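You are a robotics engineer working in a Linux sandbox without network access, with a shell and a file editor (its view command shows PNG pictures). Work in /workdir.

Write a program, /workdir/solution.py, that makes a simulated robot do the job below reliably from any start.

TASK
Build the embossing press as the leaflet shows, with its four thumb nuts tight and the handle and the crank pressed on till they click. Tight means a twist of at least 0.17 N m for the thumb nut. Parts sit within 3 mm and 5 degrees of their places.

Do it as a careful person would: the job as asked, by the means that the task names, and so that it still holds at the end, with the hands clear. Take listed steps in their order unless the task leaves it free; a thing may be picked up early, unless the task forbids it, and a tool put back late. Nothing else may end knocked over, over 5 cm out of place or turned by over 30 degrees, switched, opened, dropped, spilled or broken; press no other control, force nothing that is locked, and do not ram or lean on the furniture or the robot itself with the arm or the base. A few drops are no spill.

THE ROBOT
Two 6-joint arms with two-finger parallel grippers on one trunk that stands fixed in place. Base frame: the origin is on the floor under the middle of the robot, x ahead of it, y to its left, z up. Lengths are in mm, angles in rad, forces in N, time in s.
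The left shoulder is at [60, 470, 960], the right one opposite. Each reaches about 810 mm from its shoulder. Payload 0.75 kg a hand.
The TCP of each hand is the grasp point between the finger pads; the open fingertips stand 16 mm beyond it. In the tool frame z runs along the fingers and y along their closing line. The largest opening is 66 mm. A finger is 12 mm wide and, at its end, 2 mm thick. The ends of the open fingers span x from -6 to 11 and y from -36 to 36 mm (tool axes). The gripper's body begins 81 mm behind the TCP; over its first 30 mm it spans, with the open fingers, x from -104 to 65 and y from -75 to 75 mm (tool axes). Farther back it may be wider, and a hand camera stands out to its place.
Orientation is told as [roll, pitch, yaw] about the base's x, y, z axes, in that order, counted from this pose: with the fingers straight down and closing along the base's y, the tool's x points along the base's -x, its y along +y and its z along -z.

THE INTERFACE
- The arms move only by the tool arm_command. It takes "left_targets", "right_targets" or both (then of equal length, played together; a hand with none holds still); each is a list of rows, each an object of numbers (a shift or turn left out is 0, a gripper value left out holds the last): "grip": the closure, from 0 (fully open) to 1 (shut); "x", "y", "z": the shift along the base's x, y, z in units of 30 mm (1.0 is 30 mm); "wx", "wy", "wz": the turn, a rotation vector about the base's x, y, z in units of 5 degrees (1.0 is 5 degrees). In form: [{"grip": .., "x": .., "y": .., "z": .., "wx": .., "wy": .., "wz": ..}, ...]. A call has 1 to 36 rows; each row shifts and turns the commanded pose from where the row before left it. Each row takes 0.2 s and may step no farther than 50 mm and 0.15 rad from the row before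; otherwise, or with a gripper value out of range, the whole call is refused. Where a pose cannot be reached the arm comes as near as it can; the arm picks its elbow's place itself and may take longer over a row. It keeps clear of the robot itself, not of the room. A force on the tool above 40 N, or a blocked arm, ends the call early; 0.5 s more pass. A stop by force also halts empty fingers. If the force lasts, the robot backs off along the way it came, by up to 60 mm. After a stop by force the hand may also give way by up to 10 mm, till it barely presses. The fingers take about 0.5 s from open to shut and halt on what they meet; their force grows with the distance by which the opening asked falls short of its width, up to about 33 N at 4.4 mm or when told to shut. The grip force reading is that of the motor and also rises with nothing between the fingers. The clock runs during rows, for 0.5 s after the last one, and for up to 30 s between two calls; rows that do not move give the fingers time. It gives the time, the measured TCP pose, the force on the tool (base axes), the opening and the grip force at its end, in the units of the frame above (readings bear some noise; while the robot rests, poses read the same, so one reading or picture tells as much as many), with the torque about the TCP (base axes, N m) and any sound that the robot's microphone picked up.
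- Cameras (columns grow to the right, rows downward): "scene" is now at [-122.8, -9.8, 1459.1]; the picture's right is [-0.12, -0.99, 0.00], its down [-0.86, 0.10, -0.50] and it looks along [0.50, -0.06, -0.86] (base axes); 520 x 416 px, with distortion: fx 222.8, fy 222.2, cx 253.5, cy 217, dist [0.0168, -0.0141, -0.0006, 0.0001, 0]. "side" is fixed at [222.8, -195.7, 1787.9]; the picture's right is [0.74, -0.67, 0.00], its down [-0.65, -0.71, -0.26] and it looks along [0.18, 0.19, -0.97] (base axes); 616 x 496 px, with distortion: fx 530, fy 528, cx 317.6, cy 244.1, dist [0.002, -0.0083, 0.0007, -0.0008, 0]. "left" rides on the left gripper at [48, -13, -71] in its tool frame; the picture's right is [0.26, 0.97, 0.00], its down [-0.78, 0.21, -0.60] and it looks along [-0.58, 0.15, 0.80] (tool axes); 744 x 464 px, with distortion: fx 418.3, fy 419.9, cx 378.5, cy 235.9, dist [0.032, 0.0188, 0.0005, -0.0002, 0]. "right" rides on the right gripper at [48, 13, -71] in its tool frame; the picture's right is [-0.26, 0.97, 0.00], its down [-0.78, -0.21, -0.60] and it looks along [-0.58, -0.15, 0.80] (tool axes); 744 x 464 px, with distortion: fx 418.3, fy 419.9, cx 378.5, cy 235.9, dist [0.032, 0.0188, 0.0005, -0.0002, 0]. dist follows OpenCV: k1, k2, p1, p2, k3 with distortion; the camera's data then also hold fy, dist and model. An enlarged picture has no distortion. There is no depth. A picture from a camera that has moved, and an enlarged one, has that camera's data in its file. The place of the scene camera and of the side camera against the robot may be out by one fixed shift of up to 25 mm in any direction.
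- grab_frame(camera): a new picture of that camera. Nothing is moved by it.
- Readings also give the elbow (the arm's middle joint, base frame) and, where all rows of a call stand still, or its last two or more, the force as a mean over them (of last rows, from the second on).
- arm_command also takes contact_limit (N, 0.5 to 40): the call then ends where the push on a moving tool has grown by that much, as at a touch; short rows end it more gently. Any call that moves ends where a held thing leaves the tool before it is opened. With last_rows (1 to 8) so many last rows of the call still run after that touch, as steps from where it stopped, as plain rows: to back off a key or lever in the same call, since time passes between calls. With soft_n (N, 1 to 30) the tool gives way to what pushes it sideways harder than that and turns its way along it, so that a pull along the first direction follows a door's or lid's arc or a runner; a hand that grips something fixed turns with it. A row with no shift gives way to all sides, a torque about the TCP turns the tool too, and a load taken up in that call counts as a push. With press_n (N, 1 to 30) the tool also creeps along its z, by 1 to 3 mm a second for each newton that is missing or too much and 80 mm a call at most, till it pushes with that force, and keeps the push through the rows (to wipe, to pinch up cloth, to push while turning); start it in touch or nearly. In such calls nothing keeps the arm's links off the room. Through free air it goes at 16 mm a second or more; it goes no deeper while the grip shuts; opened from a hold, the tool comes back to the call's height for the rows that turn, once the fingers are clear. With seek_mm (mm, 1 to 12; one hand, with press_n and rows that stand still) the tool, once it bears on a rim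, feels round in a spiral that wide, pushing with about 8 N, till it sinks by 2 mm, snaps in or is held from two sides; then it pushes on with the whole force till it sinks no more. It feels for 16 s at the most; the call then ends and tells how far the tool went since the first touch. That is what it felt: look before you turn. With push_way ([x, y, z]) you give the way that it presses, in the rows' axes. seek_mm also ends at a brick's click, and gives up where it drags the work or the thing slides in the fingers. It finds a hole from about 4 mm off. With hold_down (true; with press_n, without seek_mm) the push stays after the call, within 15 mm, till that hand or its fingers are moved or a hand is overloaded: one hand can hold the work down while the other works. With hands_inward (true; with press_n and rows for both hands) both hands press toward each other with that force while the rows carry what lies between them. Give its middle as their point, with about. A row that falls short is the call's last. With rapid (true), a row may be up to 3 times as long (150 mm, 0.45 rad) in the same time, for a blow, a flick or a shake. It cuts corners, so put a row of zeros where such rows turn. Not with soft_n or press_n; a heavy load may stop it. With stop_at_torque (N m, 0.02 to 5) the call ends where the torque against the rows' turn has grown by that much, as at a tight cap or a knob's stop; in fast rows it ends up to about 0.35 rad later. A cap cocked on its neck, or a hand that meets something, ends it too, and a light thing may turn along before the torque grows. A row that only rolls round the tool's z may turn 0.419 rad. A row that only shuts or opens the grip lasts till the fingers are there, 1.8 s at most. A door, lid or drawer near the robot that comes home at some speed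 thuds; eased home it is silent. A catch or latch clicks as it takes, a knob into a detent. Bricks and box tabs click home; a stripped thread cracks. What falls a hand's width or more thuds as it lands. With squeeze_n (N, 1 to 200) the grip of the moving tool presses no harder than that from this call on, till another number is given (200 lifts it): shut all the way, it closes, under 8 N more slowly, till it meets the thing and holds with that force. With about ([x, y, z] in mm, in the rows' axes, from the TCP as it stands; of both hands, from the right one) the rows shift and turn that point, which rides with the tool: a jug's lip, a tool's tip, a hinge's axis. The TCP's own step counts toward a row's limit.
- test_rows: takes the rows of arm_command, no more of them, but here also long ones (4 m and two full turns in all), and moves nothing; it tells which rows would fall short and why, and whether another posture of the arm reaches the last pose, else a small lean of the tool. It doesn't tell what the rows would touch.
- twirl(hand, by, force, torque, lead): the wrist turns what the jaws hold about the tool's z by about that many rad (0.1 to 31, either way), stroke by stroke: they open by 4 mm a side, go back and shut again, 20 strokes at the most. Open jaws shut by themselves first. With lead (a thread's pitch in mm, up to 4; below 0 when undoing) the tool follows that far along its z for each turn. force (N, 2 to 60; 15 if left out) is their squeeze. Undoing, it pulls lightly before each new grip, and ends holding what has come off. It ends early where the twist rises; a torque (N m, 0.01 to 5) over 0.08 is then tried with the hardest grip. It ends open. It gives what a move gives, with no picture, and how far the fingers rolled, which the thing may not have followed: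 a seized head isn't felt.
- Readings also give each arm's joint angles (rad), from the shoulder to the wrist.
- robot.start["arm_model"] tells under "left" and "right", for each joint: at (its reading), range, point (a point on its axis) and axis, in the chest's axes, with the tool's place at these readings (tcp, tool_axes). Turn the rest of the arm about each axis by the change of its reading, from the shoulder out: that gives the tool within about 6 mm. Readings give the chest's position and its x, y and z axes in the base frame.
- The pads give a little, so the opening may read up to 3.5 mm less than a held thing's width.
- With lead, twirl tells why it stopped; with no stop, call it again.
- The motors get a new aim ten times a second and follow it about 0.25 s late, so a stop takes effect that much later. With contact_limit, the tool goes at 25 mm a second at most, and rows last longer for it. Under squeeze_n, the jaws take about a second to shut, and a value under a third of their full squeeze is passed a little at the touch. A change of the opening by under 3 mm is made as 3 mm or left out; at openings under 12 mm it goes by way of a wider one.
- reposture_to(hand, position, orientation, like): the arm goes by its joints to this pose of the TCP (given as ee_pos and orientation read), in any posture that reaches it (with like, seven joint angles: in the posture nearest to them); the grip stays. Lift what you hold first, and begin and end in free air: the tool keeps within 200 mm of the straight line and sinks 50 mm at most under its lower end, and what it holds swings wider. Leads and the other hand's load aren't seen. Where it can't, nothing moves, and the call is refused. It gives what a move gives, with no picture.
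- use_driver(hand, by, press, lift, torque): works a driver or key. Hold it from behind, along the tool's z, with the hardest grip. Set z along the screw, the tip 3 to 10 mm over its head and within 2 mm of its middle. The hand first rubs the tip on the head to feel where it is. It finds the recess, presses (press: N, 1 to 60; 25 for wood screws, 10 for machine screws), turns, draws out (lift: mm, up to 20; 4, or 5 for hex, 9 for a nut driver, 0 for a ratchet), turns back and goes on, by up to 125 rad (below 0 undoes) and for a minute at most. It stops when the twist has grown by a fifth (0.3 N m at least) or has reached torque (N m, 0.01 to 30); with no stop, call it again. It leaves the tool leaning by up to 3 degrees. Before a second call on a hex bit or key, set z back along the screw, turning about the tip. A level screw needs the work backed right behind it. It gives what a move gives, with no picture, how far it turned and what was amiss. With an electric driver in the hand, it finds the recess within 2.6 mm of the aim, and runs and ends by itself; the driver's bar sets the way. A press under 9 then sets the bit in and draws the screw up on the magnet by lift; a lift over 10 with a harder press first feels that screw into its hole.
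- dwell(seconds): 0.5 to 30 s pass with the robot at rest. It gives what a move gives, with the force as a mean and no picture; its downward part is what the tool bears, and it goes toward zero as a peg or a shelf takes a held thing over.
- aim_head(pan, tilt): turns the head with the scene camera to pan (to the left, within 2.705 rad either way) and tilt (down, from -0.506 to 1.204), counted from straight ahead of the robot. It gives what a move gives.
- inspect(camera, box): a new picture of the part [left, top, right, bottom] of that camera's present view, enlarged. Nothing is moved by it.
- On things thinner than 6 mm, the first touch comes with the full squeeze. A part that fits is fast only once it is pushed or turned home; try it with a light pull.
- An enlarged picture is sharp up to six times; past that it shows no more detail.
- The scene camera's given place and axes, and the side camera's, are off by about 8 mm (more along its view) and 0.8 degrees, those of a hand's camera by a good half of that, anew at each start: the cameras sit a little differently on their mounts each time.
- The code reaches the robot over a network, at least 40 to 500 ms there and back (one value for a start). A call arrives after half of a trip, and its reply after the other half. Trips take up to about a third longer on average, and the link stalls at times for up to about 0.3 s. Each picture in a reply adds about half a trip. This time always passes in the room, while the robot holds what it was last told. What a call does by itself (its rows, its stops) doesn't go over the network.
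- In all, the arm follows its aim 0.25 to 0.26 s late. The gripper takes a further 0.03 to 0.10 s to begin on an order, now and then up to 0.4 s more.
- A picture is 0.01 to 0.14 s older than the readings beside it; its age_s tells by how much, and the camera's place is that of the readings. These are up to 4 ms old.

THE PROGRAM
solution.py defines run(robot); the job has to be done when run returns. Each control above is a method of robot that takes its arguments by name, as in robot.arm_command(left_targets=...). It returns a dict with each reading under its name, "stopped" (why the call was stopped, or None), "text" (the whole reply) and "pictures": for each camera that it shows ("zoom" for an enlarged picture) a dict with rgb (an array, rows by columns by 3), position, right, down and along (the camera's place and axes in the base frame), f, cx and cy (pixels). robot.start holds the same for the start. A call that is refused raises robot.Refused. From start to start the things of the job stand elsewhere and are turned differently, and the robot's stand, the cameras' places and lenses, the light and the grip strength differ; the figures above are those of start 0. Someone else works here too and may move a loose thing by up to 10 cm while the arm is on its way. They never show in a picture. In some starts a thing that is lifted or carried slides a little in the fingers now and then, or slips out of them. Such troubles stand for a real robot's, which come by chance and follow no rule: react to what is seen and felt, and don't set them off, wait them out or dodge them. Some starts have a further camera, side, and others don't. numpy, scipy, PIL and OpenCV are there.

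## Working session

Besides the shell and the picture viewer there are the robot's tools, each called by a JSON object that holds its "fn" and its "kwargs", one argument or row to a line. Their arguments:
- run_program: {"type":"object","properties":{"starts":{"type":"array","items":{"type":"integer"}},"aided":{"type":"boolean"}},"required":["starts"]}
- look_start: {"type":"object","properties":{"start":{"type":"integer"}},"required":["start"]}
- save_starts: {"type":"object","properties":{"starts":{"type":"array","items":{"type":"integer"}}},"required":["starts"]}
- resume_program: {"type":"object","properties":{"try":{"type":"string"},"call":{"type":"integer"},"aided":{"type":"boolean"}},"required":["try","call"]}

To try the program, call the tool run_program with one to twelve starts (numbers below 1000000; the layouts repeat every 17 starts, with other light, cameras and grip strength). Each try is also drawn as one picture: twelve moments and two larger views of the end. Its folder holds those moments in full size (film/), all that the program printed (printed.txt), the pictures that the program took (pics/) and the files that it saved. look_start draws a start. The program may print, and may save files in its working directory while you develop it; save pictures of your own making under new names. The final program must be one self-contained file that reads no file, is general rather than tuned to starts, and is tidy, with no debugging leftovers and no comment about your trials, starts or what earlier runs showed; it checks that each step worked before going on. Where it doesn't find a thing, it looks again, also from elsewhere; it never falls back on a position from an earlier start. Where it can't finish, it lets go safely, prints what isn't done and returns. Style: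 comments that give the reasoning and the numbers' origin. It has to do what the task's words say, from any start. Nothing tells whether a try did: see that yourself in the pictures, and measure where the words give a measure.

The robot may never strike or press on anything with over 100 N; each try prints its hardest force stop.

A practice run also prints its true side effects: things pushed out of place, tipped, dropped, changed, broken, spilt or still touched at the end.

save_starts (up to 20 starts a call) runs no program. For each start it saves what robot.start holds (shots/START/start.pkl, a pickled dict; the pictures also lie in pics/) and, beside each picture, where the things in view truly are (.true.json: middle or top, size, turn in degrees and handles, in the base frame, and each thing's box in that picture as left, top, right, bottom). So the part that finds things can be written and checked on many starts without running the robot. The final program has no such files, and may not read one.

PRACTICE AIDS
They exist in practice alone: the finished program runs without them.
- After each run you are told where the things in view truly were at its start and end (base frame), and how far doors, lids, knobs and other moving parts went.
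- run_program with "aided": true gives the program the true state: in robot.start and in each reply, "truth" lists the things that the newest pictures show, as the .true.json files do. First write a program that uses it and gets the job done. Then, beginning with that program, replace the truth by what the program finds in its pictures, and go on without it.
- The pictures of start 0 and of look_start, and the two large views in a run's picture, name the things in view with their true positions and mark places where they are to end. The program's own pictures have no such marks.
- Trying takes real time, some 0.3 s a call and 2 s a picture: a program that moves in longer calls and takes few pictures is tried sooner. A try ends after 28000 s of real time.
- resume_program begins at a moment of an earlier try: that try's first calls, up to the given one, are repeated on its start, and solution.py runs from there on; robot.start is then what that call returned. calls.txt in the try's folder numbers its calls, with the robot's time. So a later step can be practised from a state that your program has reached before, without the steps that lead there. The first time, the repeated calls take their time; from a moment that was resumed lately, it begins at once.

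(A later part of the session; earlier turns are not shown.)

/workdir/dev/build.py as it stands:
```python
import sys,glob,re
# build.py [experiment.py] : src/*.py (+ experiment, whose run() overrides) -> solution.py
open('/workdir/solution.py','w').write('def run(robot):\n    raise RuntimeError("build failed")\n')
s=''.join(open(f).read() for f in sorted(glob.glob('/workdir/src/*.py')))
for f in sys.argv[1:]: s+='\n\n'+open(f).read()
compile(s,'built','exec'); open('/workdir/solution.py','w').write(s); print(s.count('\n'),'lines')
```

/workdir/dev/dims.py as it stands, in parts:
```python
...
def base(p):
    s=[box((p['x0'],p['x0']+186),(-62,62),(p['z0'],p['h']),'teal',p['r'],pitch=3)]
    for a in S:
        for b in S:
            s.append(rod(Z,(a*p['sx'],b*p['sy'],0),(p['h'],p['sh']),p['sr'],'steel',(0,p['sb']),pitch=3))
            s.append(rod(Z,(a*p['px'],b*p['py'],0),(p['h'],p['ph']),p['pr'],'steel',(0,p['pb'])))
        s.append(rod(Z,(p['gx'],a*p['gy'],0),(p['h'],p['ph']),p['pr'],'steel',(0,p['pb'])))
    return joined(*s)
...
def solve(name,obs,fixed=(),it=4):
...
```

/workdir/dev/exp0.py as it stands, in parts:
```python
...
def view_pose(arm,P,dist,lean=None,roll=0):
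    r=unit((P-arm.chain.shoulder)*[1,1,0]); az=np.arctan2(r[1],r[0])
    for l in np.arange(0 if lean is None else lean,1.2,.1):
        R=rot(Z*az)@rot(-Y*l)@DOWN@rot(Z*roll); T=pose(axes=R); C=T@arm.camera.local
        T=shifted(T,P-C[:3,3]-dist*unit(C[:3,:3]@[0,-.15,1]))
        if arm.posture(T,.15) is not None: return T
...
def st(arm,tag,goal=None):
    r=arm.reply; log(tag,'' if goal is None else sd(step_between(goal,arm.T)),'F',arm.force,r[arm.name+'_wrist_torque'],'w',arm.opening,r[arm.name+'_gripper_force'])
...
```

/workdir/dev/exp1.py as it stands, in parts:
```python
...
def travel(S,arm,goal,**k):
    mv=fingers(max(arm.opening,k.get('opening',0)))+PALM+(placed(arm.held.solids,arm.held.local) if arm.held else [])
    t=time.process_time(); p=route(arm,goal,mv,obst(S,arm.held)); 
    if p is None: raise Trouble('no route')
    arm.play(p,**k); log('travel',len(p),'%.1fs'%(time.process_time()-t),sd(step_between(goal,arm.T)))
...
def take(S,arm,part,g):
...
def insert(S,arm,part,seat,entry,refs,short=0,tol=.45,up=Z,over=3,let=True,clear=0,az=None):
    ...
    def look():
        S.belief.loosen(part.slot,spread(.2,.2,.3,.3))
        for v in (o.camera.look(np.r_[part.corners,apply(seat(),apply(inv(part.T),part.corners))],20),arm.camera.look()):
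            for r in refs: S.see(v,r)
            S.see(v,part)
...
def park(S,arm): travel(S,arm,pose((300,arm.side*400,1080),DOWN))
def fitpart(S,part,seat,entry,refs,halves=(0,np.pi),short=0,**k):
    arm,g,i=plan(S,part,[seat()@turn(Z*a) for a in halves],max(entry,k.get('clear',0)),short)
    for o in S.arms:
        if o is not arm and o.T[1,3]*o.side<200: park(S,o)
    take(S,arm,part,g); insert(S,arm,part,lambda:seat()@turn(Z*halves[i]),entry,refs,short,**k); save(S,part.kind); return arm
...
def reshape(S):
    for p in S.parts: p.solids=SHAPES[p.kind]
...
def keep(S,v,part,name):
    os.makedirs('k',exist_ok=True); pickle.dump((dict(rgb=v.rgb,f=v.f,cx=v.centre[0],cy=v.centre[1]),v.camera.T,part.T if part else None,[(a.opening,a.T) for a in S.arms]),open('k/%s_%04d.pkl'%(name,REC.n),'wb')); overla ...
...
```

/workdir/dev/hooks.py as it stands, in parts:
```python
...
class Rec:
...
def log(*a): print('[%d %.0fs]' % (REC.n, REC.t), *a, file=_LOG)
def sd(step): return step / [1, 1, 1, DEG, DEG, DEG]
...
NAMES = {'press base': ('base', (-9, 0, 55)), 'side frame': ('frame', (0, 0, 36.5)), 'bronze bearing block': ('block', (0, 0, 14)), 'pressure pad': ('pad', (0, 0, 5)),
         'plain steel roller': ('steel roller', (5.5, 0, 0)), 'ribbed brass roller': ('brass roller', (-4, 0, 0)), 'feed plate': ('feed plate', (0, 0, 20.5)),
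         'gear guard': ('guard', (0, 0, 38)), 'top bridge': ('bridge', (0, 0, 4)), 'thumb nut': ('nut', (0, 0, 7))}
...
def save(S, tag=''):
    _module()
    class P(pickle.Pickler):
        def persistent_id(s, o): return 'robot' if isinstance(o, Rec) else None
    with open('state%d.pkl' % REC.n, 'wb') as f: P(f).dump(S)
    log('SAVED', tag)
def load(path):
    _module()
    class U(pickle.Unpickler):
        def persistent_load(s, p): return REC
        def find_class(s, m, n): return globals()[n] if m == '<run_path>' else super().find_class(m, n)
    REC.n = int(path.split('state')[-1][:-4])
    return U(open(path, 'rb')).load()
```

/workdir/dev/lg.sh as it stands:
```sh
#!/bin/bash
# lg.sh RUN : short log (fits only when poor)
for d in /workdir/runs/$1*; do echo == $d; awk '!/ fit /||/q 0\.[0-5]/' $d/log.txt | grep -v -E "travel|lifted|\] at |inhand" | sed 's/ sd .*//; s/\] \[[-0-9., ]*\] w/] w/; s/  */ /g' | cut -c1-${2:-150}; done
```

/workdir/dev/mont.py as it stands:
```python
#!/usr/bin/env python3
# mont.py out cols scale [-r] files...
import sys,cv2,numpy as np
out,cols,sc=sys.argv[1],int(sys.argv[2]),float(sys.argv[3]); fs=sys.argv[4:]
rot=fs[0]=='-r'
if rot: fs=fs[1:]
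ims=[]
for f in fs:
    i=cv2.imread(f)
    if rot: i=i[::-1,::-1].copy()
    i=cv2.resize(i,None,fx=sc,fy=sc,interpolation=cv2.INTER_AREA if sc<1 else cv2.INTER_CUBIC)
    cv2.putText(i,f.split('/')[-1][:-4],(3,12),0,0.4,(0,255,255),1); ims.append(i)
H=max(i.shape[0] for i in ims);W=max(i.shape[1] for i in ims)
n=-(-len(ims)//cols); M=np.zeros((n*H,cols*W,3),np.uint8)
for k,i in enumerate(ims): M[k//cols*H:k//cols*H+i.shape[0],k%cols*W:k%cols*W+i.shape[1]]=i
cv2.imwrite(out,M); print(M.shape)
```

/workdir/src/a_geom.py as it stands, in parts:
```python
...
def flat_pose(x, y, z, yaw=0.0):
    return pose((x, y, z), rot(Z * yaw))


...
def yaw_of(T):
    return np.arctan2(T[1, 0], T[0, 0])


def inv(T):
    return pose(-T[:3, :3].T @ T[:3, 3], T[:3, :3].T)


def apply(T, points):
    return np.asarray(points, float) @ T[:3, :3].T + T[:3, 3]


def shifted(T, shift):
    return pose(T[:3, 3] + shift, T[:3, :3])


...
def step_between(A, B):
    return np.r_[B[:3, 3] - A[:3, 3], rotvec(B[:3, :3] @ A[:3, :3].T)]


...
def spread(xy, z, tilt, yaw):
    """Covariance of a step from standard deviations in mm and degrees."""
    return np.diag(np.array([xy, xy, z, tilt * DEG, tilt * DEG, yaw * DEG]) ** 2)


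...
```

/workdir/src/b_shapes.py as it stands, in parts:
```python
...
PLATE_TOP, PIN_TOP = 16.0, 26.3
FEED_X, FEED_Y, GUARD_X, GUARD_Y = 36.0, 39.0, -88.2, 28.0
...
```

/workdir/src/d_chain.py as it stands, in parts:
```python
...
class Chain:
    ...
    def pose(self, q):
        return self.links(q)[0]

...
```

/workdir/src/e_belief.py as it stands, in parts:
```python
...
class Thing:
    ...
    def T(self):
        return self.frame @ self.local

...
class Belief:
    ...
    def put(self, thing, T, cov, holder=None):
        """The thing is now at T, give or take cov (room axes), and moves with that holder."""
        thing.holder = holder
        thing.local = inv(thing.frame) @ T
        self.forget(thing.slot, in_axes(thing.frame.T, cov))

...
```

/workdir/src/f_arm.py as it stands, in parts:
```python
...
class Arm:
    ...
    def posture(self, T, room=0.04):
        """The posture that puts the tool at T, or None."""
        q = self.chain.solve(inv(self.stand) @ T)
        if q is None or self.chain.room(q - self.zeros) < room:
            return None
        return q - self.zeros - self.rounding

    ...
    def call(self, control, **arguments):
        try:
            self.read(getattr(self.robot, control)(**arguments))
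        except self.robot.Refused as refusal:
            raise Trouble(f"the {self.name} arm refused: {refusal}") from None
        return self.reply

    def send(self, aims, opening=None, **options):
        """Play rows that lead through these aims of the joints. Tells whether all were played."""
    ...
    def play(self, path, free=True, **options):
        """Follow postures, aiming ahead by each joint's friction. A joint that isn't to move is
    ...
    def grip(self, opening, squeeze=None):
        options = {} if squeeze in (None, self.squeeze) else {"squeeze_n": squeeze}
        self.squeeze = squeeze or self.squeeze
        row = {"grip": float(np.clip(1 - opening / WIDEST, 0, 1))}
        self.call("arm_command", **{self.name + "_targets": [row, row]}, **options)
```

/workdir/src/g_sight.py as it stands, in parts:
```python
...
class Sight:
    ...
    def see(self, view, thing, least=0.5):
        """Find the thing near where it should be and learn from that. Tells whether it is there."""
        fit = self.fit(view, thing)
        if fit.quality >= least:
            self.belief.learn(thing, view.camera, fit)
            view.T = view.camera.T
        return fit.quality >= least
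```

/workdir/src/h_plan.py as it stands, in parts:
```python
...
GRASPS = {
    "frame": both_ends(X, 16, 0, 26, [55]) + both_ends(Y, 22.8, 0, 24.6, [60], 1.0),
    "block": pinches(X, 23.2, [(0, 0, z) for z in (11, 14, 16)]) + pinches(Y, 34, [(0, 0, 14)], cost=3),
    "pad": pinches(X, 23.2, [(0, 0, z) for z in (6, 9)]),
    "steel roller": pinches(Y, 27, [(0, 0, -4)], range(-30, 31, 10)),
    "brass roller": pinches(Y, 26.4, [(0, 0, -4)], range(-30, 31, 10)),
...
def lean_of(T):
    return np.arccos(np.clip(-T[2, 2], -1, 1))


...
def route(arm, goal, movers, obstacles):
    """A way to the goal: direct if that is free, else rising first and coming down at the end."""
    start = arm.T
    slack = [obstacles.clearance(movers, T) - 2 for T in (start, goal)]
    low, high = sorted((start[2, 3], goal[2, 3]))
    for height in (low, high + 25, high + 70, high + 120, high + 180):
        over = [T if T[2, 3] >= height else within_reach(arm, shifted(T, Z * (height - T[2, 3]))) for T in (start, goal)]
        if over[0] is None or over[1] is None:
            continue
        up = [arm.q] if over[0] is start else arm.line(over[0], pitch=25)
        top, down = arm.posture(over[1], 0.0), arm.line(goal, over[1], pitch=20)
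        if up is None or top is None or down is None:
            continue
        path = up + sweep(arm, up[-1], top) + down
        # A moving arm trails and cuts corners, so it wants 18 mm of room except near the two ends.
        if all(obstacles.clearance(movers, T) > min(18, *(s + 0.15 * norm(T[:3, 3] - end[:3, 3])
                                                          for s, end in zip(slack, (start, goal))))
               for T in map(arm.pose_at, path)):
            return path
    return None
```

{"fn": "resume_program", "kwargs": {
  "try": "025_start5",
  "call": 521,
  "aided": true
}}

```text
start 5: the program ran to its end; ended at 856 s after 99 calls; force stops 0; side effects: press table0 is still touched; picture: runs/027_start5/film.png
truly, at the start (base frame, mm): press base middle [394.0, -17.0, 795.0], turned -8.0 degrees; side frame middle [550.0, 349.0, 782.0], turned -91.0 degrees; side frame middle [549.0, 291.0, 782.0], turned -91.0 degrees; bronze bearing block middle [464.0, 352.0, 760.0], turned -91.0 degrees; bronze bearing block middle [462.0, 290.0, 760.0], turned -91.0 degrees; bronze bearing block middle [451.0, 225.0, 760.0], turned -146.0 degrees; bronze bearing block middle [465.0, 93.0, 754.0], turned -102.0 degrees; pressure pad middle [394.0, 343.0, 751.0], turned -162.0 degrees; pressure pad middle [397.0, 292.0, 751.0], turned -91.0 degrees; plain steel roller middle [579.0, -353.0, 762.0], turned -1.0 degrees; ribbed brass roller middle [523.0, -343.0, 762.0], turned -1.0 degrees; feed plate middle [350.0, -284.0, 766.0], turned -91.0 degrees; feed plate middle [308.0, -407.0, 764.0], turned 57.0 degrees; gear guard middle [547.0, 227.0, 784.0], turned -91.0 degrees; top bridge middle [443.0, -346.0, 759.0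], turned -91.0 degrees; thumb nut middle [336.0, 355.0, 753.0], turned -91.0 degrees
truly, at the end (base frame, mm): press base middle [353.0, -21.0, 795.0], turned 4.0 degrees; side frame middle [429.0, -16.0, 792.0], turned -176.0 degrees; side frame middle [297.0, -26.0, 792.0], turned 4.0 degrees; bronze bearing block middle [298.0, -25.0, 804.0], turned 4.0 degrees; bronze bearing block middle [429.0, -16.0, 804.0], turned -176.0 degrees; bronze bearing block middle [298.0, -26.0, 776.0], turned -176.0 degrees; pressure pad middle [297.0, -25.0, 823.0], turned 4.0 degrees; pressure pad middle [429.0, -17.0, 823.0], turned -176.0 degrees; plain steel roller middle [369.0, -21.0, 784.0], turned 94.0 degrees; ribbed brass roller middle [359.0, -20.0, 812.0], turned 94.0 degrees; feed plate middle [352.0, -282.0, 796.0], turned -91.0 degrees; feed plate middle [307.0, -407.0, 764.0], turned 57.0 degrees; gear guard middle [275.0, -27.0, 794.0], turned 4.0 degrees; top bridge middle [444.0, -347.0, 759.0], turned -91.0 degrees; thumb nut middle [334.0, 356.0, 753.0], turned -91.0 degrees; thumb nut middle [333.0, 294.0, 753.0], turned -91.0 degrees
```

```bash
cd /workdir && dev/lg.sh 027 140
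```

```text
== /workdir/runs/027_start5
[523 746s] watch [478.5 119.1 957. ] 21.805620674479048
[525 750s] [ 66.4 -0.7 82.7 24.7 -0.9 177.9]
[525 750s] plan pad 22 right cost 4.6 clear 1.8 0.2 lean 22 [ 0. 6.6 19.7] 0.1s
[536 769s] shut [-1. -0.5 -2.6 -0.5 -0. -0.3] F [-4.7 -3.5 -0.3] w 22.1 30.7
[539 773s] watch [426.5 157.8 925.7] 36.129536798135895
[550 785s] settled 4 0.35
[554 789s] STUCK at 6.8 [ 0.6 0.5 3.3 0.3 -0.4 -0. ] F [-2.6 -2.3 1.7] w 22.1 31.4
[559 792s] settled 2 0.09
[560 794s] STUCK at 6.8 [ 0.2 0.5 3.3 0.4 -0.3 -0. ] F [-1.8 -1.2 3.6] w 22.1 31.7
[564 796s] settled 1 0.43
[565 797s] STUCK at 6.6 [ 0.5 0.9 3. 0.2 -0.1 0.1] F [ 0.1 -1.3 4.6] w 22.1 31.2
[573 803s] settled 5 0.15
[574 804s] STUCK at 6.7 [ 0.9 0.7 3.1 0.5 -0.1 0.2] F [ 1.1 -0.6 10.9] w 22.1 31.0
[585 812s] settled 8 0.60
[586 814s] STUCK at 6.4 [ 0.5 0.3 2.9 0.6 -0.2 0.1] F [ 0.6 1.7 11.2] w 22.1 31.0
[597 822s] settled 8 0.73
[598 823s] STUCK at 6.6 [ 0.6 -0. 3. 0.6 -0.1 0. ] F [1.2 1.1 3.9] w 22.1 31.2
[600 823s] before release [ 0.5 0.1 6.6 0.5 -0.2 0.1]
[602 826s] open F [ 2.5 2.7 -0.6] w 29.1 0.1
[607 835s] base [362.2 -20.4 740. -0. 0.1 4.1]
[607 835s] frame [ 66.6 -0.7 15.6 -0.3 -0.2 179.8]
[607 835s] pad [ 67. -1.1 78. -0.5 -0.5 179.9]
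[607 835s] SAVED pad
[607 835s] plan feed plate 73 right cost 4.1 clear 14.2 0.9 lean 27 [-3.6 2.9 41.8] 0.7s
[618 853s] shut [ 1. 0. 1.1 0. -0. -0.2] F [ 1.6 0.8 -1.5] w 41.3 30.9
[620 855s] ^^^^^^^^^^^^^^^^^^^^^^^^^^^^^^^^^^^^^^^^^^^^^^^^^^^^^^^^^^^
 File "solution.py", line 1234, in insert
 ~~~~~~^^^^^^^^^^^^^^^^^^^^^^^^^^^^^^^^^
 if p is None: raise Trouble('no route')
 ^^^^^^^^^^^^^^^^^^^^^^^^^
<run_path>.Trouble: no route
```

```bash
cd /workdir && sed -i 's/min(18, \*(s + 0.15/min(12, *(s + 0.08/' src/h_plan.py && cat > /tmp/e4.py <<'E'
def run(robot):
  try:
    robot=Rec(robot); S=load('/workdir/runs/027_start5/state607.pkl'); L,R=S.arms; base=S.parts[0]; P=S.parts; reshape(S)
    fitpart(S,P[11],lambda:base.T@pose((0,-FEED_Y,PLATE_TOP)),10.3,[base],clear=45,az=2.6,short=2)
    fitpart(S,P[14],lambda:base.T@pose((0,0,89)),21,[base],az=1.2)
    park(S,R)
    for p in ((335,290),(400,230),(560,130),(640,260),(720,260)):
        travel(S,L,view_pose(L,np.r_[p,750],260)); v=L.camera.look(np.array([np.r_[p,750]]),50); keep(S,v,None,'x')
        for t in REC.truth: log(t['name'],t['centre'],t['size'],t['yaw'],{k:t[k] for k in t if k not in ('name','centre','size','yaw','box')})
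    save(S)
  except Exception: log(traceback.format_exc()[-400:])
E
python dev/build.py dev/hooks.py dev/exp0.py dev/exp1.py /tmp/e4.py
```

```text
1307 lines
```

{"fn": "resume_program", "kwargs": {
  "try": "027_start5",
  "call": 607,
  "aided": true
}}

```text
start 5: the program ran to its end; ended at 956 s after 83 calls; force stops 0; side effects: none; picture: runs/028_start5/film.png
truly, at the start (base frame, mm): press base middle [394.0, -17.0, 795.0], turned -8.0 degrees; side frame middle [550.0, 349.0, 782.0], turned -91.0 degrees; side frame middle [549.0, 291.0, 782.0], turned -91.0 degrees; bronze bearing block middle [464.0, 352.0, 760.0], turned -91.0 degrees; bronze bearing block middle [462.0, 290.0, 760.0], turned -91.0 degrees; bronze bearing block middle [451.0, 225.0, 760.0], turned -146.0 degrees; bronze bearing block middle [465.0, 93.0, 754.0], turned -102.0 degrees; pressure pad middle [394.0, 343.0, 751.0], turned -162.0 degrees; pressure pad middle [397.0, 292.0, 751.0], turned -91.0 degrees; plain steel roller middle [579.0, -353.0, 762.0], turned -1.0 degrees; ribbed brass roller middle [523.0, -343.0, 762.0], turned -1.0 degrees; feed plate middle [350.0, -284.0, 766.0], turned -91.0 degrees; feed plate middle [308.0, -407.0, 764.0], turned 57.0 degrees; gear guard middle [547.0, 227.0, 784.0], turned -91.0 degrees; top bridge middle [443.0, -346.0, 759.0], turned -91.0 degrees; thumb nut middle [336.0, 355.0, 753.0], turned -91.0 degrees
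truly, at the end (base frame, mm): press base middle [353.0, -21.0, 795.0], turned 4.0 degrees; side frame middle [429.0, -14.0, 792.0], turned -176.0 degrees; side frame middle [297.0, -24.0, 792.0], turned 4.0 degrees; bronze bearing block middle [298.0, -24.0, 804.0], turned 4.0 degrees; bronze bearing block middle [429.0, -14.0, 804.0], turned -176.0 degrees; bronze bearing block middle [298.0, -24.0, 776.0], turned -176.0 degrees; pressure pad middle [297.0, -24.0, 823.0], turned 4.0 degrees; pressure pad middle [429.0, -14.0, 823.0], turned -176.0 degrees; plain steel roller middle [369.0, -18.0, 784.0], turned 94.0 degrees; ribbed brass roller middle [360.0, -19.0, 812.0], turned 94.0 degrees; feed plate middle [365.0, -59.0, 776.0], turned -176.0 degrees; feed plate middle [307.0, -407.0, 764.0], turned 57.0 degrees; gear guard middle [275.0, -27.0, 794.0], turned 4.0 degrees; top bridge middle [363.0, -19.0, 833.0], turned 4.0 degrees; thumb nut middle [334.0, 356.0, 753.0], turned -91.0 degrees; thumb nut middle [333.0, 294.0, 753.0], turned -91.0 degrees
```

```bash
cd /workdir && dev/lg.sh 028 140
```

```text
== /workdir/runs/028_start5
[607 0s] plan feed plate 73 right cost 4.1 clear 14.2 0.9 lean 27 [-3.6 2.9 41.8] 0.6s
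[615 850s] shut [-0. 0.4 0.3 0.1 -0.1 0.1] F [ 1.2 1.4 -0.2] w 41.0 30.8
[618 857s] watch [215.6 29.2 863.5] 36.12200857853639
[631 871s] settled 4 0.44
[635 874s] seated 3.6 [ 1.2 0.5 1.6 0.3 -0.2 -0.1] F [-0.1 -0.6 1.8] w 40.6 29.7
[637 874s] fit l feed plate q 0.47 n 13 d [-0.2 -0. -0.3 -0. 0.3 0.2]
[637 874s] before release [ 1.1 -0.4 2.5 0.5 0.5 -0. ]
[639 877s] open F [ 0.1 -0.9 -0.2] w 47.4 0.0
[644 885s] base [362.3 -19.6 740. -0. 0.1 4.2]
[644 885s] feed plate [ 2. -39.3 14. -0.8 2.9 -179.3]
[644 885s] SAVED feed plate
[644 885s] plan bridge 84 right cost 1.3 clear 1.0 7.7 lean 0 [ 3.6 0. 17. ] 0.2s
[651 902s] shut [-0.2 0.5 -0.3 0.1 0. -0.2] F [-4. -1.2 1.6] w 43.5 30.7
[654 911s] watch [424.1 142.9 947.2] 36.1276378218338
[665 924s] settled 8 0.39
[670 929s] seated 0.5 [ 0.2 0.6 3.5 0.1 -0. -0.1] F [-0.4 0. 0. ] w 43.5 31.4
[672 929s] before release [ 0.5 0.6 0.7 0.1 -0.2 -0. ]
[674 932s] open F [ 0.5 -0.3 -1.3] w 50.6 0.1
[679 939s] base [362.1 -19.8 740. 0. 0.1 4.1]
[679 939s] bridge [ 0.7 0.7 88.9 -0.2 -0. -0. ]
[679 939s] SAVED bridge
[682 948s] press base [353.0, -21.0, 795.0] [186.0, 124.0, 110.0] 4.0 {'tilt': 0, 'foot_top_z': [740.0, 850.0]}
[682 948s] side frame [429.0, -14.0, 792.0] [16.0, 72.0, 73.0] -176.0 {'tilt': 0, 'foot_top_z': [756.0, 829.0]}
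[682 948s] side frame [297.0, -24.0, 792.0] [16.0, 72.0, 73.0] 4.0 {'tilt': 0, 'foot_top_z': [756.0, 829.0]}
[682 948s] bronze bearing block [298.0, -24.0, 804.0] [23.0, 34.0, 28.0] 4.0 {'tilt': 0, 'foot_top_z': [790.0, 818.0]}
[682 948s] bronze bearing block [429.0, -14.0, 804.0] [23.0, 34.0, 28.0] -176.0 {'tilt': 0, 'foot_top_z': [790.0, 818.0]}
[682 948s] bronze bearing block [298.0, -24.0, 776.0] [23.0, 34.0, 28.0] -176.0 {'tilt': 0, 'foot_top_z': [762.0, 790.0]}
[682 948s] pressure pad [297.0, -24.0, 823.0] [23.0, 34.0, 10.0] 4.0 {'tilt': 0, 'foot_top_z': [818.0, 828.0]}
[682 948s] pressure pad [429.0, -14.0, 823.0] [23.0, 34.0, 10.0] -176.0 {'tilt': 0, 'foot_top_z': [818.0, 828.0]}
[682 948s] plain steel roller [369.0, -18.0, 784.0] [27.0, 27.0, 187.0] 94.0 {'tilt': 90, 'foot_top_z': [768.0, 800.0]}
[682 948s] ribbed brass roller [360.0, -19.0, 812.0] [27.0, 27.0, 168.0] 94.0 {'tilt': 90, 'foot_top_z': [793.0, 830.0]}
[682 948s] feed plate [365.0, -59.0, 776.0] [100.0, 44.0, 41.0] -176.0 {'tilt': 0, 'foot_top_z': [756.0, 797.0]}
[682 948s] feed plate [307.0, -407.0, 764.0] [100.0, 44.0, 41.0] 57.0 {'tilt': 5, 'foot_top_z': [739.0, 789.0]}
[682 948s] gear guard [275.0, -27.0, 794.0] [17.0, 70.0, 76.0] 4.0 {'tilt': 0, 'foot_top_z': [756.0, 832.0]}
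[682 948s] top bridge [363.0, -19.0, 833.0] [156.0, 72.0, 8.0] 4.0 {'tilt': 0, 'foot_top_z': [829.0, 837.0]}
[682 948s] thumb nut [334.0, 356.0, 753.0] [25.0, 25.0, 14.0] -91.0 {'tilt': 0, 'foot_top_z': [746.0, 760.0]}
[682 948s] thumb nut [333.0, 294.0, 753.0] [25.0, 25.0, 14.0] -91.0 {'tilt': 0, 'foot_top_z': [746.0, 760.0]}
[684 949s] press base [353.0, -21.0, 795.0] [186.0, 124.0, 110.0] 4.0 {'tilt': 0, 'foot_top_z': [740.0, 850.0]}
[684 949s] side frame [429.0, -14.0, 792.0] [16.0, 72.0, 73.0] -176.0 {'tilt': 0, 'foot_top_z': [756.0, 829.0]}
[684 949s] side frame [297.0, -24.0, 792.0] [16.0, 72.0, 73.0] 4.0 {'tilt': 0, 'foot_top_z': [756.0, 829.0]}
[684 949s] bronze bearing block [298.0, -24.0, 804.0] [23.0, 34.0, 28.0] 4.0 {'tilt': 0, 'foot_top_z': [790.0, 818.0]}
[684 949s] bronze bearing block [429.0, -14.0, 804.0] [23.0, 34.0, 28.0] -176.0 {'tilt': 0, 'foot_top_z': [790.0, 818.0]}
[684 949s] bronze bearing block [298.0, -24.0, 776.0] [23.0, 34.0, 28.0] -176.0 {'tilt': 0, 'foot_top_z': [762.0, 790.0]}
[684 949s] pressure pad [297.0, -24.0, 823.0] [23.0, 34.0, 10.0] 4.0 {'tilt': 0, 'foot_top_z': [818.0, 828.0]}
[684 949s] pressure pad [429.0, -14.0, 823.0] [23.0, 34.0, 10.0] -176.0 {'tilt': 0, 'foot_top_z': [818.0, 828.0]}
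[684 949s] plain steel roller [369.0, -18.0, 784.0] [27.0, 27.0, 187.0] 94.0 {'tilt': 90, 'foot_top_z': [768.0, 800.0]}
[684 949s] ribbed brass roller [360.0, -19.0, 812.0] [27.0, 27.0, 168.0] 94.0 {'tilt': 90, 'foot_top_z': [793.0, 830.0]}
[684 949s] feed plate [365.0, -59.0, 776.0] [100.0, 44.0, 41.0] -176.0 {'tilt': 0, 'foot_top_z': [756.0, 797.0]}
[684 949s] feed plate [307.0, -407.0, 764.0] [100.0, 44.0, 41.0] 57.0 {'tilt': 5, 'foot_top_z': [739.0, 789.0]}
[684 949s] gear guard [275.0, -27.0, 794.0] [17.0, 70.0, 76.0] 4.0 {'tilt': 0, 'foot_top_z': [756.0, 832.0]}
[684 949s] top bridge [363.0, -19.0, 833.0] [156.0, 72.0, 8.0] 4.0 {'tilt': 0, 'foot_top_z': [829.0, 837.0]}
[684 949s] thumb nut [334.0, 356.0, 753.0] [25.0, 25.0, 14.0] -91.0 {'tilt': 0, 'foot_top_z': [746.0, 760.0]}
[684 949s] thumb nut [333.0, 294.0, 753.0] [25.0, 25.0, 14.0] -91.0 {'tilt': 0, 'foot_top_z': [746.0, 760.0]}
[686 952s] press base [353.0, -21.0, 795.0] [186.0, 124.0, 110.0] 4.0 {'tilt': 0, 'foot_top_z': [740.0, 850.0]}
[686 952s] side frame [429.0, -14.0, 792.0] [16.0, 72.0, 73.0] -176.0 {'tilt': 0, 'foot_top_z': [756.0, 829.0]}
[686 952s] side frame [297.0, -24.0, 792.0] [16.0, 72.0, 73.0] 4.0 {'tilt': 0, 'foot_top_z': [756.0, 829.0]}
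[686 952s] bronze bearing block [298.0, -24.0, 804.0] [23.0, 34.0, 28.0] 4.0 {'tilt': 0, 'foot_top_z': [790.0, 818.0]}
[686 952s] bronze bearing block [429.0, -14.0, 804.0] [23.0, 34.0, 28.0] -176.0 {'tilt': 0, 'foot_top_z': [790.0, 818.0]}
[686 952s] bronze bearing block [298.0, -24.0, 776.0] [23.0, 34.0, 28.0] -176.0 {'tilt': 0, 'foot_top_z': [762.0, 790.0]}
[686 952s] pressure pad [297.0, -24.0, 823.0] [23.0, 34.0, 10.0] 4.0 {'tilt': 0, 'foot_top_z': [818.0, 828.0]}
[686 952s] pressure pad [429.0, -14.0, 823.0] [23.0, 34.0, 10.0] -176.0 {'tilt': 0, 'foot_top_z': [818.0, 828.0]}
[686 952s] plain steel roller [369.0, -18.0, 784.0] [27.0, 27.0, 187.0] 94.0 {'tilt': 90, 'foot_top_z': [768.0, 800.0]}
[686 952s] ribbed brass roller [360.0, -19.0, 812.0] [27.0, 27.0, 168.0] 94.0 {'tilt': 90, 'foot_top_z': [793.0, 830.0]}
[686 952s] feed plate [365.0, -59.0, 776.0] [100.0, 44.0, 41.0] -176.0 {'tilt': 0, 'foot_top_z': [756.0, 797.0]}
[686 952s] feed plate [307.0, -407.0, 764.0] [100.0, 44.0, 41.0] 57.0 {'tilt': 5, 'foot_top_z': [739.0, 789.0]}
[686 952s] gear guard [275.0, -27.0, 794.0] [17.0, 70.0, 76.0] 4.0 {'tilt': 0, 'foot_top_z': [756.0, 832.0]}
[686 952s] top bridge [363.0, -19.0, 833.0] [156.0, 72.0, 8.0] 4.0 {'tilt': 0, 'foot_top_z': [829.0, 837.0]}
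[686 952s] thumb nut [334.0, 356.0, 753.0] [25.0, 25.0, 14.0] -91.0 {'tilt': 0, 'foot_top_z': [746.0, 760.0]}
[686 952s] thumb nut [333.0, 294.0, 753.0] [25.0, 25.0, 14.0] -91.0 {'tilt': 0, 'foot_top_z': [746.0, 760.0]}
[688 954s] press base [353.0, -21.0, 795.0] [186.0, 124.0, 110.0] 4.0 {'tilt': 0, 'foot_top_z': [740.0, 850.0]}
[688 954s] side frame [429.0, -14.0, 792.0] [16.0, 72.0, 73.0] -176.0 {'tilt': 0, 'foot_top_z': [756.0, 829.0]}
[688 954s] side frame [297.0, -24.0, 792.0] [16.0, 72.0, 73.0] 4.0 {'tilt': 0, 'foot_top_z': [756.0, 829.0]}
[688 954s] bronze bearing block [298.0, -24.0, 804.0] [23.0, 34.0, 28.0] 4.0 {'tilt': 0, 'foot_top_z': [790.0, 818.0]}
[688 954s] bronze bearing block [429.0, -14.0, 804.0] [23.0, 34.0, 28.0] -176.0 {'tilt': 0, 'foot_top_z': [790.0, 818.0]}
[688 954s] bronze bearing block [298.0, -24.0, 776.0] [23.0, 34.0, 28.0] -176.0 {'tilt': 0, 'foot_top_z': [762.0, 790.0]}
[688 954s] pressure pad [297.0, -24.0, 823.0] [23.0, 34.0, 10.0] 4.0 {'tilt': 0, 'foot_top_z': [818.0, 828.0]}
[688 954s] pressure pad [429.0, -14.0, 823.0] [23.0, 34.0, 10.0] -176.0 {'tilt': 0, 'foot_top_z': [818.0, 828.0]}
[688 954s] plain steel roller [369.0, -18.0, 784.0] [27.0, 27.0, 187.0] 94.0 {'tilt': 90, 'foot_top_z': [768.0, 800.0]}
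[688 954s] ribbed brass roller [360.0, -19.0, 812.0] [27.0, 27.0, 168.0] 94.0 {'tilt': 90, 'foot_top_z': [793.0, 830.0]}
[688 954s] feed plate [365.0, -59.0, 776.0] [100.0, 44.0, 41.0] -176.0 {'tilt': 0, 'foot_top_z': [756.0, 797.0]}
[688 954s] feed plate [307.0, -407.0, 764.0] [100.0, 44.0, 41.0] 57.0 {'tilt': 5, 'foot_top_z': [739.0, 789.0]}
[688 954s] gear guard [275.0, -27.0, 794.0] [17.0, 70.0, 76.0] 4.0 {'tilt': 0, 'foot_top_z': [756.0, 832.0]}
[688 954s] top bridge [363.0, -19.0, 833.0] [156.0, 72.0, 8.0] 4.0 {'tilt': 0, 'foot_top_z': [829.0, 837.0]}
[688 954s] thumb nut [334.0, 356.0, 753.0] [25.0, 25.0, 14.0] -91.0 {'tilt': 0, 'foot_top_z': [746.0, 760.0]}
[688 954s] thumb nut [333.0, 294.0, 753.0] [25.0, 25.0, 14.0] -91.0 {'tilt': 0, 'foot_top_z': [746.0, 760.0]}
[690 956s] press base [353.0, -21.0, 795.0] [186.0, 124.0, 110.0] 4.0 {'tilt': 0, 'foot_top_z': [740.0, 850.0]}
[690 956s] side frame [429.0, -14.0, 792.0] [16.0, 72.0, 73.0] -176.0 {'tilt': 0, 'foot_top_z': [756.0, 829.0]}
[690 956s] side frame [297.0, -24.0, 792.0] [16.0, 72.0, 73.0] 4.0 {'tilt': 0, 'foot_top_z': [756.0, 829.0]}
[690 956s] bronze bearing block [298.0, -24.0, 804.0] [23.0, 34.0, 28.0] 4.0 {'tilt': 0, 'foot_top_z': [790.0, 818.0]}
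[690 956s] bronze bearing block [429.0, -14.0, 804.0] [23.0, 34.0, 28.0] -176.0 {'tilt': 0, 'foot_top_z': [790.0, 818.0]}
[690 956s] bronze bearing block [298.0, -24.0, 776.0] [23.0, 34.0, 28.0] -176.0 {'tilt': 0, 'foot_top_z': [762.0, 790.0]}
[690 956s] pressure pad [297.0, -24.0, 823.0] [23.0, 34.0, 10.0] 4.0 {'tilt': 0, 'foot_top_z': [818.0, 828.0]}
[690 956s] pressure pad [429.0, -14.0, 823.0] [23.0, 34.0, 10.0] -176.0 {'tilt': 0, 'foot_top_z': [818.0, 828.0]}
[690 956s] plain steel roller [369.0, -18.0, 784.0] [27.0, 27.0, 187.0] 94.0 {'tilt': 90, 'foot_top_z': [768.0, 800.0]}
[690 956s] ribbed brass roller [360.0, -19.0, 812.0] [27.0, 27.0, 168.0] 94.0 {'tilt': 90, 'foot_top_z': [793.0, 830.0]}
[690 956s] feed plate [365.0, -59.0, 776.0] [100.0, 44.0, 41.0] -176.0 {'tilt': 0, 'foot_top_z': [756.0, 797.0]}
[690 956s] feed plate [307.0, -407.0, 764.0] [100.0, 44.0, 41.0] 57.0 {'tilt': 5, 'foot_top_z': [739.0, 789.0]}
[690 956s] gear guard [275.0, -27.0, 794.0] [17.0, 70.0, 76.0] 4.0 {'tilt': 0, 'foot_top_z': [756.0, 832.0]}
[690 956s] top bridge [363.0, -19.0, 833.0] [156.0, 72.0, 8.0] 4.0 {'tilt': 0, 'foot_top_z': [829.0, 837.0]}
[690 956s] thumb nut [334.0, 356.0, 753.0] [25.0, 25.0, 14.0] -91.0 {'tilt': 0, 'foot_top_z': [746.0, 760.0]}
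[690 956s] thumb nut [333.0, 294.0, 753.0] [25.0, 25.0, 14.0] -91.0 {'tilt': 0, 'foot_top_z': [746.0, 760.0]}
[690 956s] SAVED 
```

```bash
cd /workdir
sed -i 's/cut -c1-${2:-150}; done/cut -c1-${2:-150} | tail -n ${3:-40}; done/' dev/lg.sh; python dev/mont.py v/m.jpg 3 0.66 runs/028_start5/o/*kx* runs/028_start5/o/0644_feed*
```

```text
(610, 1473, 3)
```

View /workdir/v/m.jpg

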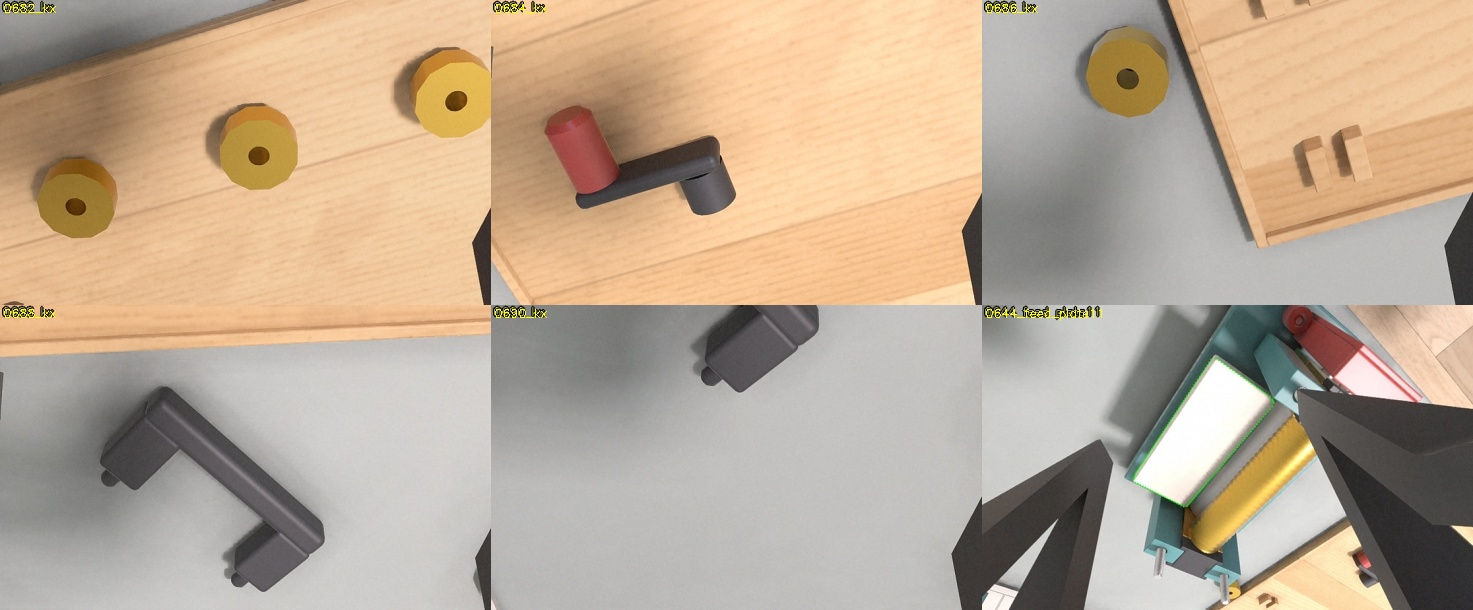

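```bash
cd /workdir && cat > /tmp/e4.py <<'E'
def run(robot):
  try:
    robot=Rec(robot); S=load('/workdir/runs/028_start5/state690.pkl'); L,R=S.arms; base=S.parts[0]; P=S.parts; reshape(S)
    for p in ((660,260),(400,260)):
        travel(S,L,view_pose(L,np.r_[p,750],170)); robot.grab_frame(camera='left'); v=L.camera.look(np.array([np.r_[p,750]]),50); keep(S,v,None,'x')
        for t in REC.truth:
            if t['name'] not in NAMES: log(t['name'],t['centre'],t['size'],t['yaw'],{k:t[k] for k in t if k not in ('name','centre','size','yaw','box')})
    nut=P[15]; seat=lambda:base.T@pose((-66,26,97))
    g=min((g for g in GRASPS['nut'] if lean_of(g.T)<.01),key=lambda g:abs(L.posture(nut.T@g.T,-1)[5])); take(S,L,nut,g)
    a=yaw_of(nut.T)-yaw_of(base.T)-.6; seat=lambda:base.T@flat_pose(-66,26,97,a)
    insert(S,L,nut,seat,13,[base,P[14]],short=10,let=False,az=-.9); save(S,'nut on stud')
    for k in range(3):
        L.call('twirl',hand='left',by=12.6,force=15,torque=.2,lead=1.0); st(L,'twirled',seat()); log(L.q,sd(step_between(base.T,L.T)))
        v=R.camera.look(nut.corners,25); S.see(v,base); S.belief.put(nut,pose(np.r_[seat()[:2,3],nut.T[2,3]-2]),spread(.7,3,2,1),base); S.see(v,nut); log('nut',nut.local[:3,3])
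    save(S)
  except Exception: log(traceback.format_exc()[-400:])
E
python dev/build.py dev/hooks.py dev/exp0.py dev/exp1.py /tmp/e4.py
```

```text
1312 lines
```

{"fn": "resume_program", "kwargs": {
  "try": "028_start5",
  "call": 690,
  "aided": true
}}

```text
start 5: the program ran to its end; ended at 1039 s after 41 calls; force stops 0; side effects: none; picture: runs/029_start5/film.png
truly, at the start (base frame, mm): press base middle [394.0, -17.0, 795.0], turned -8.0 degrees; side frame middle [550.0, 349.0, 782.0], turned -91.0 degrees; side frame middle [549.0, 291.0, 782.0], turned -91.0 degrees; bronze bearing block middle [464.0, 352.0, 760.0], turned -91.0 degrees; bronze bearing block middle [462.0, 290.0, 760.0], turned -91.0 degrees; bronze bearing block middle [451.0, 225.0, 760.0], turned -146.0 degrees; bronze bearing block middle [465.0, 93.0, 754.0], turned -102.0 degrees; pressure pad middle [394.0, 343.0, 751.0], turned -162.0 degrees; pressure pad middle [397.0, 292.0, 751.0], turned -91.0 degrees; plain steel roller middle [579.0, -353.0, 762.0], turned -1.0 degrees; ribbed brass roller middle [523.0, -343.0, 762.0], turned -1.0 degrees; feed plate middle [350.0, -284.0, 766.0], turned -91.0 degrees; feed plate middle [308.0, -407.0, 764.0], turned 57.0 degrees; gear guard middle [547.0, 227.0, 784.0], turned -91.0 degrees; top bridge middle [443.0, -346.0, 759.0], turned -91.0 degrees; thumb nut middle [336.0, 355.0, 753.0], turned -91.0 degrees
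truly, at the end (base frame, mm): press base middle [353.0, -21.0, 795.0], turned 4.0 degrees; side frame middle [429.0, -14.0, 792.0], turned -176.0 degrees; side frame middle [297.0, -24.0, 792.0], turned 4.0 degrees; bronze bearing block middle [298.0, -23.0, 804.0], turned 4.0 degrees; pressure pad middle [297.0, -24.0, 823.0], turned 4.0 degrees; pressure pad middle [429.0, -14.0, 823.0], turned -176.0 degrees; plain steel roller middle [369.0, -18.0, 784.0], turned 94.0 degrees; ribbed brass roller middle [360.0, -19.0, 812.0], turned 94.0 degrees; feed plate middle [365.0, -59.0, 776.0], turned -176.0 degrees; feed plate middle [307.0, -407.0, 764.0], turned 57.0 degrees; gear guard middle [275.0, -27.0, 794.0], turned 4.0 degrees; top bridge middle [363.0, -19.0, 833.0], turned 4.0 degrees; thumb nut middle [295.0, 1.0, 849.0], turned -114.0 degrees; thumb nut middle [333.0, 294.0, 753.0], turned -91.0 degrees; thumb nut middle [331.0, 232.0, 753.0], turned -91.0 degrees; thumb nut middle [525.0, 110.0, 747.0], turned 38.0 degrees
```

```bash
cd /workdir && dev/lg.sh 029 330
```

```text
== /workdir/runs/029_start5
[706 972s] shut [-1.2 1.2 -0.9 0.3 0.3 0.1] F [-0.1 1. 0.5] w 22.4 30.8
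[709 978s] watch [ 404.4 -133.8 945.6] 35.52713360972817
[720 990s] settled 8 0.12
[723 993s] seated 11.8 [-0.3 0.2 1.8 -0. -0.1 0.1] F [ 0. -0.7 0.3] w 22.4 31.4
[725 993s] before release [-0.4 0.2 11.5 -0. -0. -0.1]
[725 993s] SAVED nut on stud
[726 1034s] ! twirl the grip shut on nothing fingers rolled: 5.76 | strokes: 3 | stopped: the grip shut on nothing
[726 1034s] twirled [ -1. -1.6 34.7 -79.4 161.1 1.2] F [-0.4 2.8 0.7] w 0.0 7.5
[726 1034s] [ 1.1 0.7 1.1 -0. 1.3 -2.1] [ -68.5 19.7 131.8 -179.2 -3. 0.2]
[727 1034s] nut [-66. 25.5 102.3]
[728 1036s] ! twirl the jaws are shut, and hold nothing fingers rolled: 0.0 | strokes: 0 | stopped: the jaws are shut, and hold nothing
[728 1036s] twirled [ -1.1 -1.6 34.7 -79.5 161. 1.2] F [-1.4 1.6 -0.2] w 0.0 7.9
[728 1036s] [ 1.1 0.7 1.1 -0. 1.3 -2.1] [ -68.5 19.7 131.8 -179.2 -3.1 0.2]
[729 1036s] fit r base q 0.51 n 20 d [-0. 0. 0. -0. 0. 0.]
[729 1036s] nut [-66.2 25.8 102.2]
[730 1039s] ! twirl the jaws are shut, and hold nothing fingers rolled: 0.0 | strokes: 0 | stopped: the jaws are shut, and hold nothing
[730 1039s] twirled [ -1.1 -1.6 34.7 -79.5 161. 1.2] F [-1.1 2.4 -0.8] w 0.0 8.1
[730 1039s] [ 1.1 0.7 1.1 -0. 1.3 -2.1] [ -68.5 19.7 131.8 -179.2 -3.1 0.2]
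[731 1039s] fit r base q 0.52 n 20 d [-0. 0. -0. -0. 0. 0.]
[731 1039s] nut [-66.2 25.7 102.2]
[731 1039s] SAVED 
```

```bash
cd /workdir && cat > /tmp/e4.py <<'E'
def run(robot):
  try:
    robot=Rec(robot); S=load('/workdir/runs/029_start5/state725.pkl'); L,R=S.arms; base=S.parts[0]; P=S.parts; nut=P[15]
    def roll(a,dz=0,pitch=.14,**k):
        T=shifted(ref[0],Z*dz); ref[0]=T; q=L.posture(T,-1); q[5]=L.q[5]+a
        ok=L.play(np.linspace(L.q,q,int(abs(a)/pitch)+2)[1:],free=False,**k); log('roll %.2f lag %.3f'%(a,q[5]-L.q[5]),apply(inv(base.T),L.T[:3,3]),L.force,L.reply['left_wrist_torque'],L.opening); return ok
    def look():
        v=R.camera.look(nut.corners,25); S.see(v,P[14]); S.belief.put(nut,pose(np.r_[apply(base.T,(-66,26,0))[:2],nut.T[2,3]-1]),spread(.7,2,2,1),base); S.see(v,nut); log('nut',nut.local[:3,3])
    ref=[L.T]; log(L.q)
    for k in range(14):
        if L.q[5]>1.2:
            L.play([L.q],free=False); L.grip(34); ref[0]=shifted(ref[0],apply(nut.T,(0,0,19))-ref[0][:3,3]); roll(-2.8-L.q[5]); roll(0); L.grip(0)
        ok=roll(1.57,-.5,stop_at_torque=.15); look()
        if not ok: break
    save(S)
    for k in range(6):
        L.send([L.chain.solve(L.aim)+[0,0,0,0,0,.02]]); log(L.q[5]*100,L.reply['left_wrist_torque'])
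        if abs(L.reply['left_wrist_torque'][2])>.5: break
  except Exception: log(traceback.format_exc()[-400:])
E
python dev/build.py dev/hooks.py dev/exp0.py dev/exp1.py /tmp/e4.py
```

```text
1315 lines
```

{"fn": "resume_program", "kwargs": {
  "try": "029_start5",
  "call": 725,
  "aided": true
}}

```text
start 5: the program ran to its end; ended at 1039 s after 26 calls; force stops 0; side effects: none; picture: runs/030_start5/film.png
truly, at the start (base frame, mm): press base middle [394.0, -17.0, 795.0], turned -8.0 degrees; side frame middle [550.0, 349.0, 782.0], turned -91.0 degrees; side frame middle [549.0, 291.0, 782.0], turned -91.0 degrees; bronze bearing block middle [464.0, 352.0, 760.0], turned -91.0 degrees; bronze bearing block middle [462.0, 290.0, 760.0], turned -91.0 degrees; bronze bearing block middle [451.0, 225.0, 760.0], turned -146.0 degrees; bronze bearing block middle [465.0, 93.0, 754.0], turned -102.0 degrees; pressure pad middle [394.0, 343.0, 751.0], turned -162.0 degrees; pressure pad middle [397.0, 292.0, 751.0], turned -91.0 degrees; plain steel roller middle [579.0, -353.0, 762.0], turned -1.0 degrees; ribbed brass roller middle [523.0, -343.0, 762.0], turned -1.0 degrees; feed plate middle [350.0, -284.0, 766.0], turned -91.0 degrees; feed plate middle [308.0, -407.0, 764.0], turned 57.0 degrees; gear guard middle [547.0, 227.0, 784.0], turned -91.0 degrees; top bridge middle [443.0, -346.0, 759.0], turned -91.0 degrees; thumb nut middle [336.0, 355.0, 753.0], turned -91.0 degrees
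truly, at the end (base frame, mm):
```

```bash
cd /workdir && dev/lg.sh 030 330
```

```text
== /workdir/runs/030_start5
[725 0s] [ 1.1 0.7 1.2 -0. 1.3 -0.1]
[726 996s] roll 1.57 lag 0.014 [-68. 27.3 128. ] [ 1.1 -2.1 -0.4] [0.01, 0.01, -0.05] 22.4
[727 996s] nut [-65.1 26.9 110.8]
[730 1006s] roll -4.28 lag 0.019 [-65.7 27.6 125.2] [ 1.3 -1.1 -1.9] [0.0, -0.02, -0.01] 34.6
[731 1006s] roll 0.00 lag 0.014 [-65.7 27.8 125.2] [ 0.7 -0.1 -0.1] [-0.02, -0.04, 0.02] 34.6
[733 1011s] roll 1.57 lag 0.005 [-64.8 28.5 128.9] [-2.4 5.3 -0.3] [-0.11, -0.02, -0.01] 0.0
[734 1011s] fit r nut q 0.40 n 102 d [ 3.6 2.1 -4.2 -3.6 3.4 -0. ]
[734 1011s] nut [-66.2 26. 109.8]
[735 1014s] roll 1.57 lag 0.005 [-65.6 27. 130.8] [-2.3 5.4 -0.1] [-0.1, -0.02, 0.01] 0.0
[736 1014s] fit r nut q 0.39 n 116 d [ 2.7 1.8 -3. -4.2 4.5 -0. ]
[736 1014s] nut [-66.2 26. 108.8]
[737 1018s] roll 1.57 lag 0.024 [-65.3 27.9 126.6] [ 3.4 -5.4 0.2] [0.08, 0.04, -0.04] 0.0
[738 1018s] fit r nut q 0.36 n 105 d [ 1.7 0.9 -5.6 -1.6 3.3 -0. ]
[738 1018s] nut [-66.2 26. 107.8]
[741 1027s] roll -4.63 lag 0.021 [-67.1 27.2 123.1] [ 2. -3.8 -1.2] [0.13, -0.01, 0.0] 33.9
[742 1028s] roll 0.00 lag 0.014 [-67.2 27.4 123.1] [-1.6 2.1 0. ] [-0.01, -0.01, 0.02] 33.9
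[744 1033s] ! arm_command stopped in row 12 (left hand): the held thing left the tool; the commanded pose is now the measured one stopped in row 12 (left hand): the held thing left the tool; the commanded pose is now the measured one
[744 1033s] roll 1.57 lag 0.111 [-66.2 27.5 126.1] [-0.3 3.4 0.4] [-0.09, -0.1, 0.02] 0.0
[745 1033s] fit r nut q 0.47 n 94 d [ 3.7 2.9 -0.7 -5.3 5.2 -0. ]
[745 1033s] nut [-66.2 26. 106.8]
[745 1033s] SAVED 
[746 1035s] -136.46755465486453 [0.08, 0.03, 0.03]
[747 1035s] -134.23596748469572 [0.0, 0.02, 0.02]
[748 1036s] -132.60456525368394 [-0.07, -0.07, -0.04]
[749 1037s] -130.31135640520253 [0.06, 0.07, -0.04]
[750 1038s] -128.57613701080626 [0.1, 0.02, -0.03]
[751 1039s] -126.81252808516182 [0.03, 0.03, 0.0]
```

```bash
cd /workdir && python dev/mont.py v/m.jpg 3 0.66 runs/029_start5/o/072[457]_nut* runs/030_start5/o/07{27,34,45}_nut*
```

```text
(610, 1473, 3)
```

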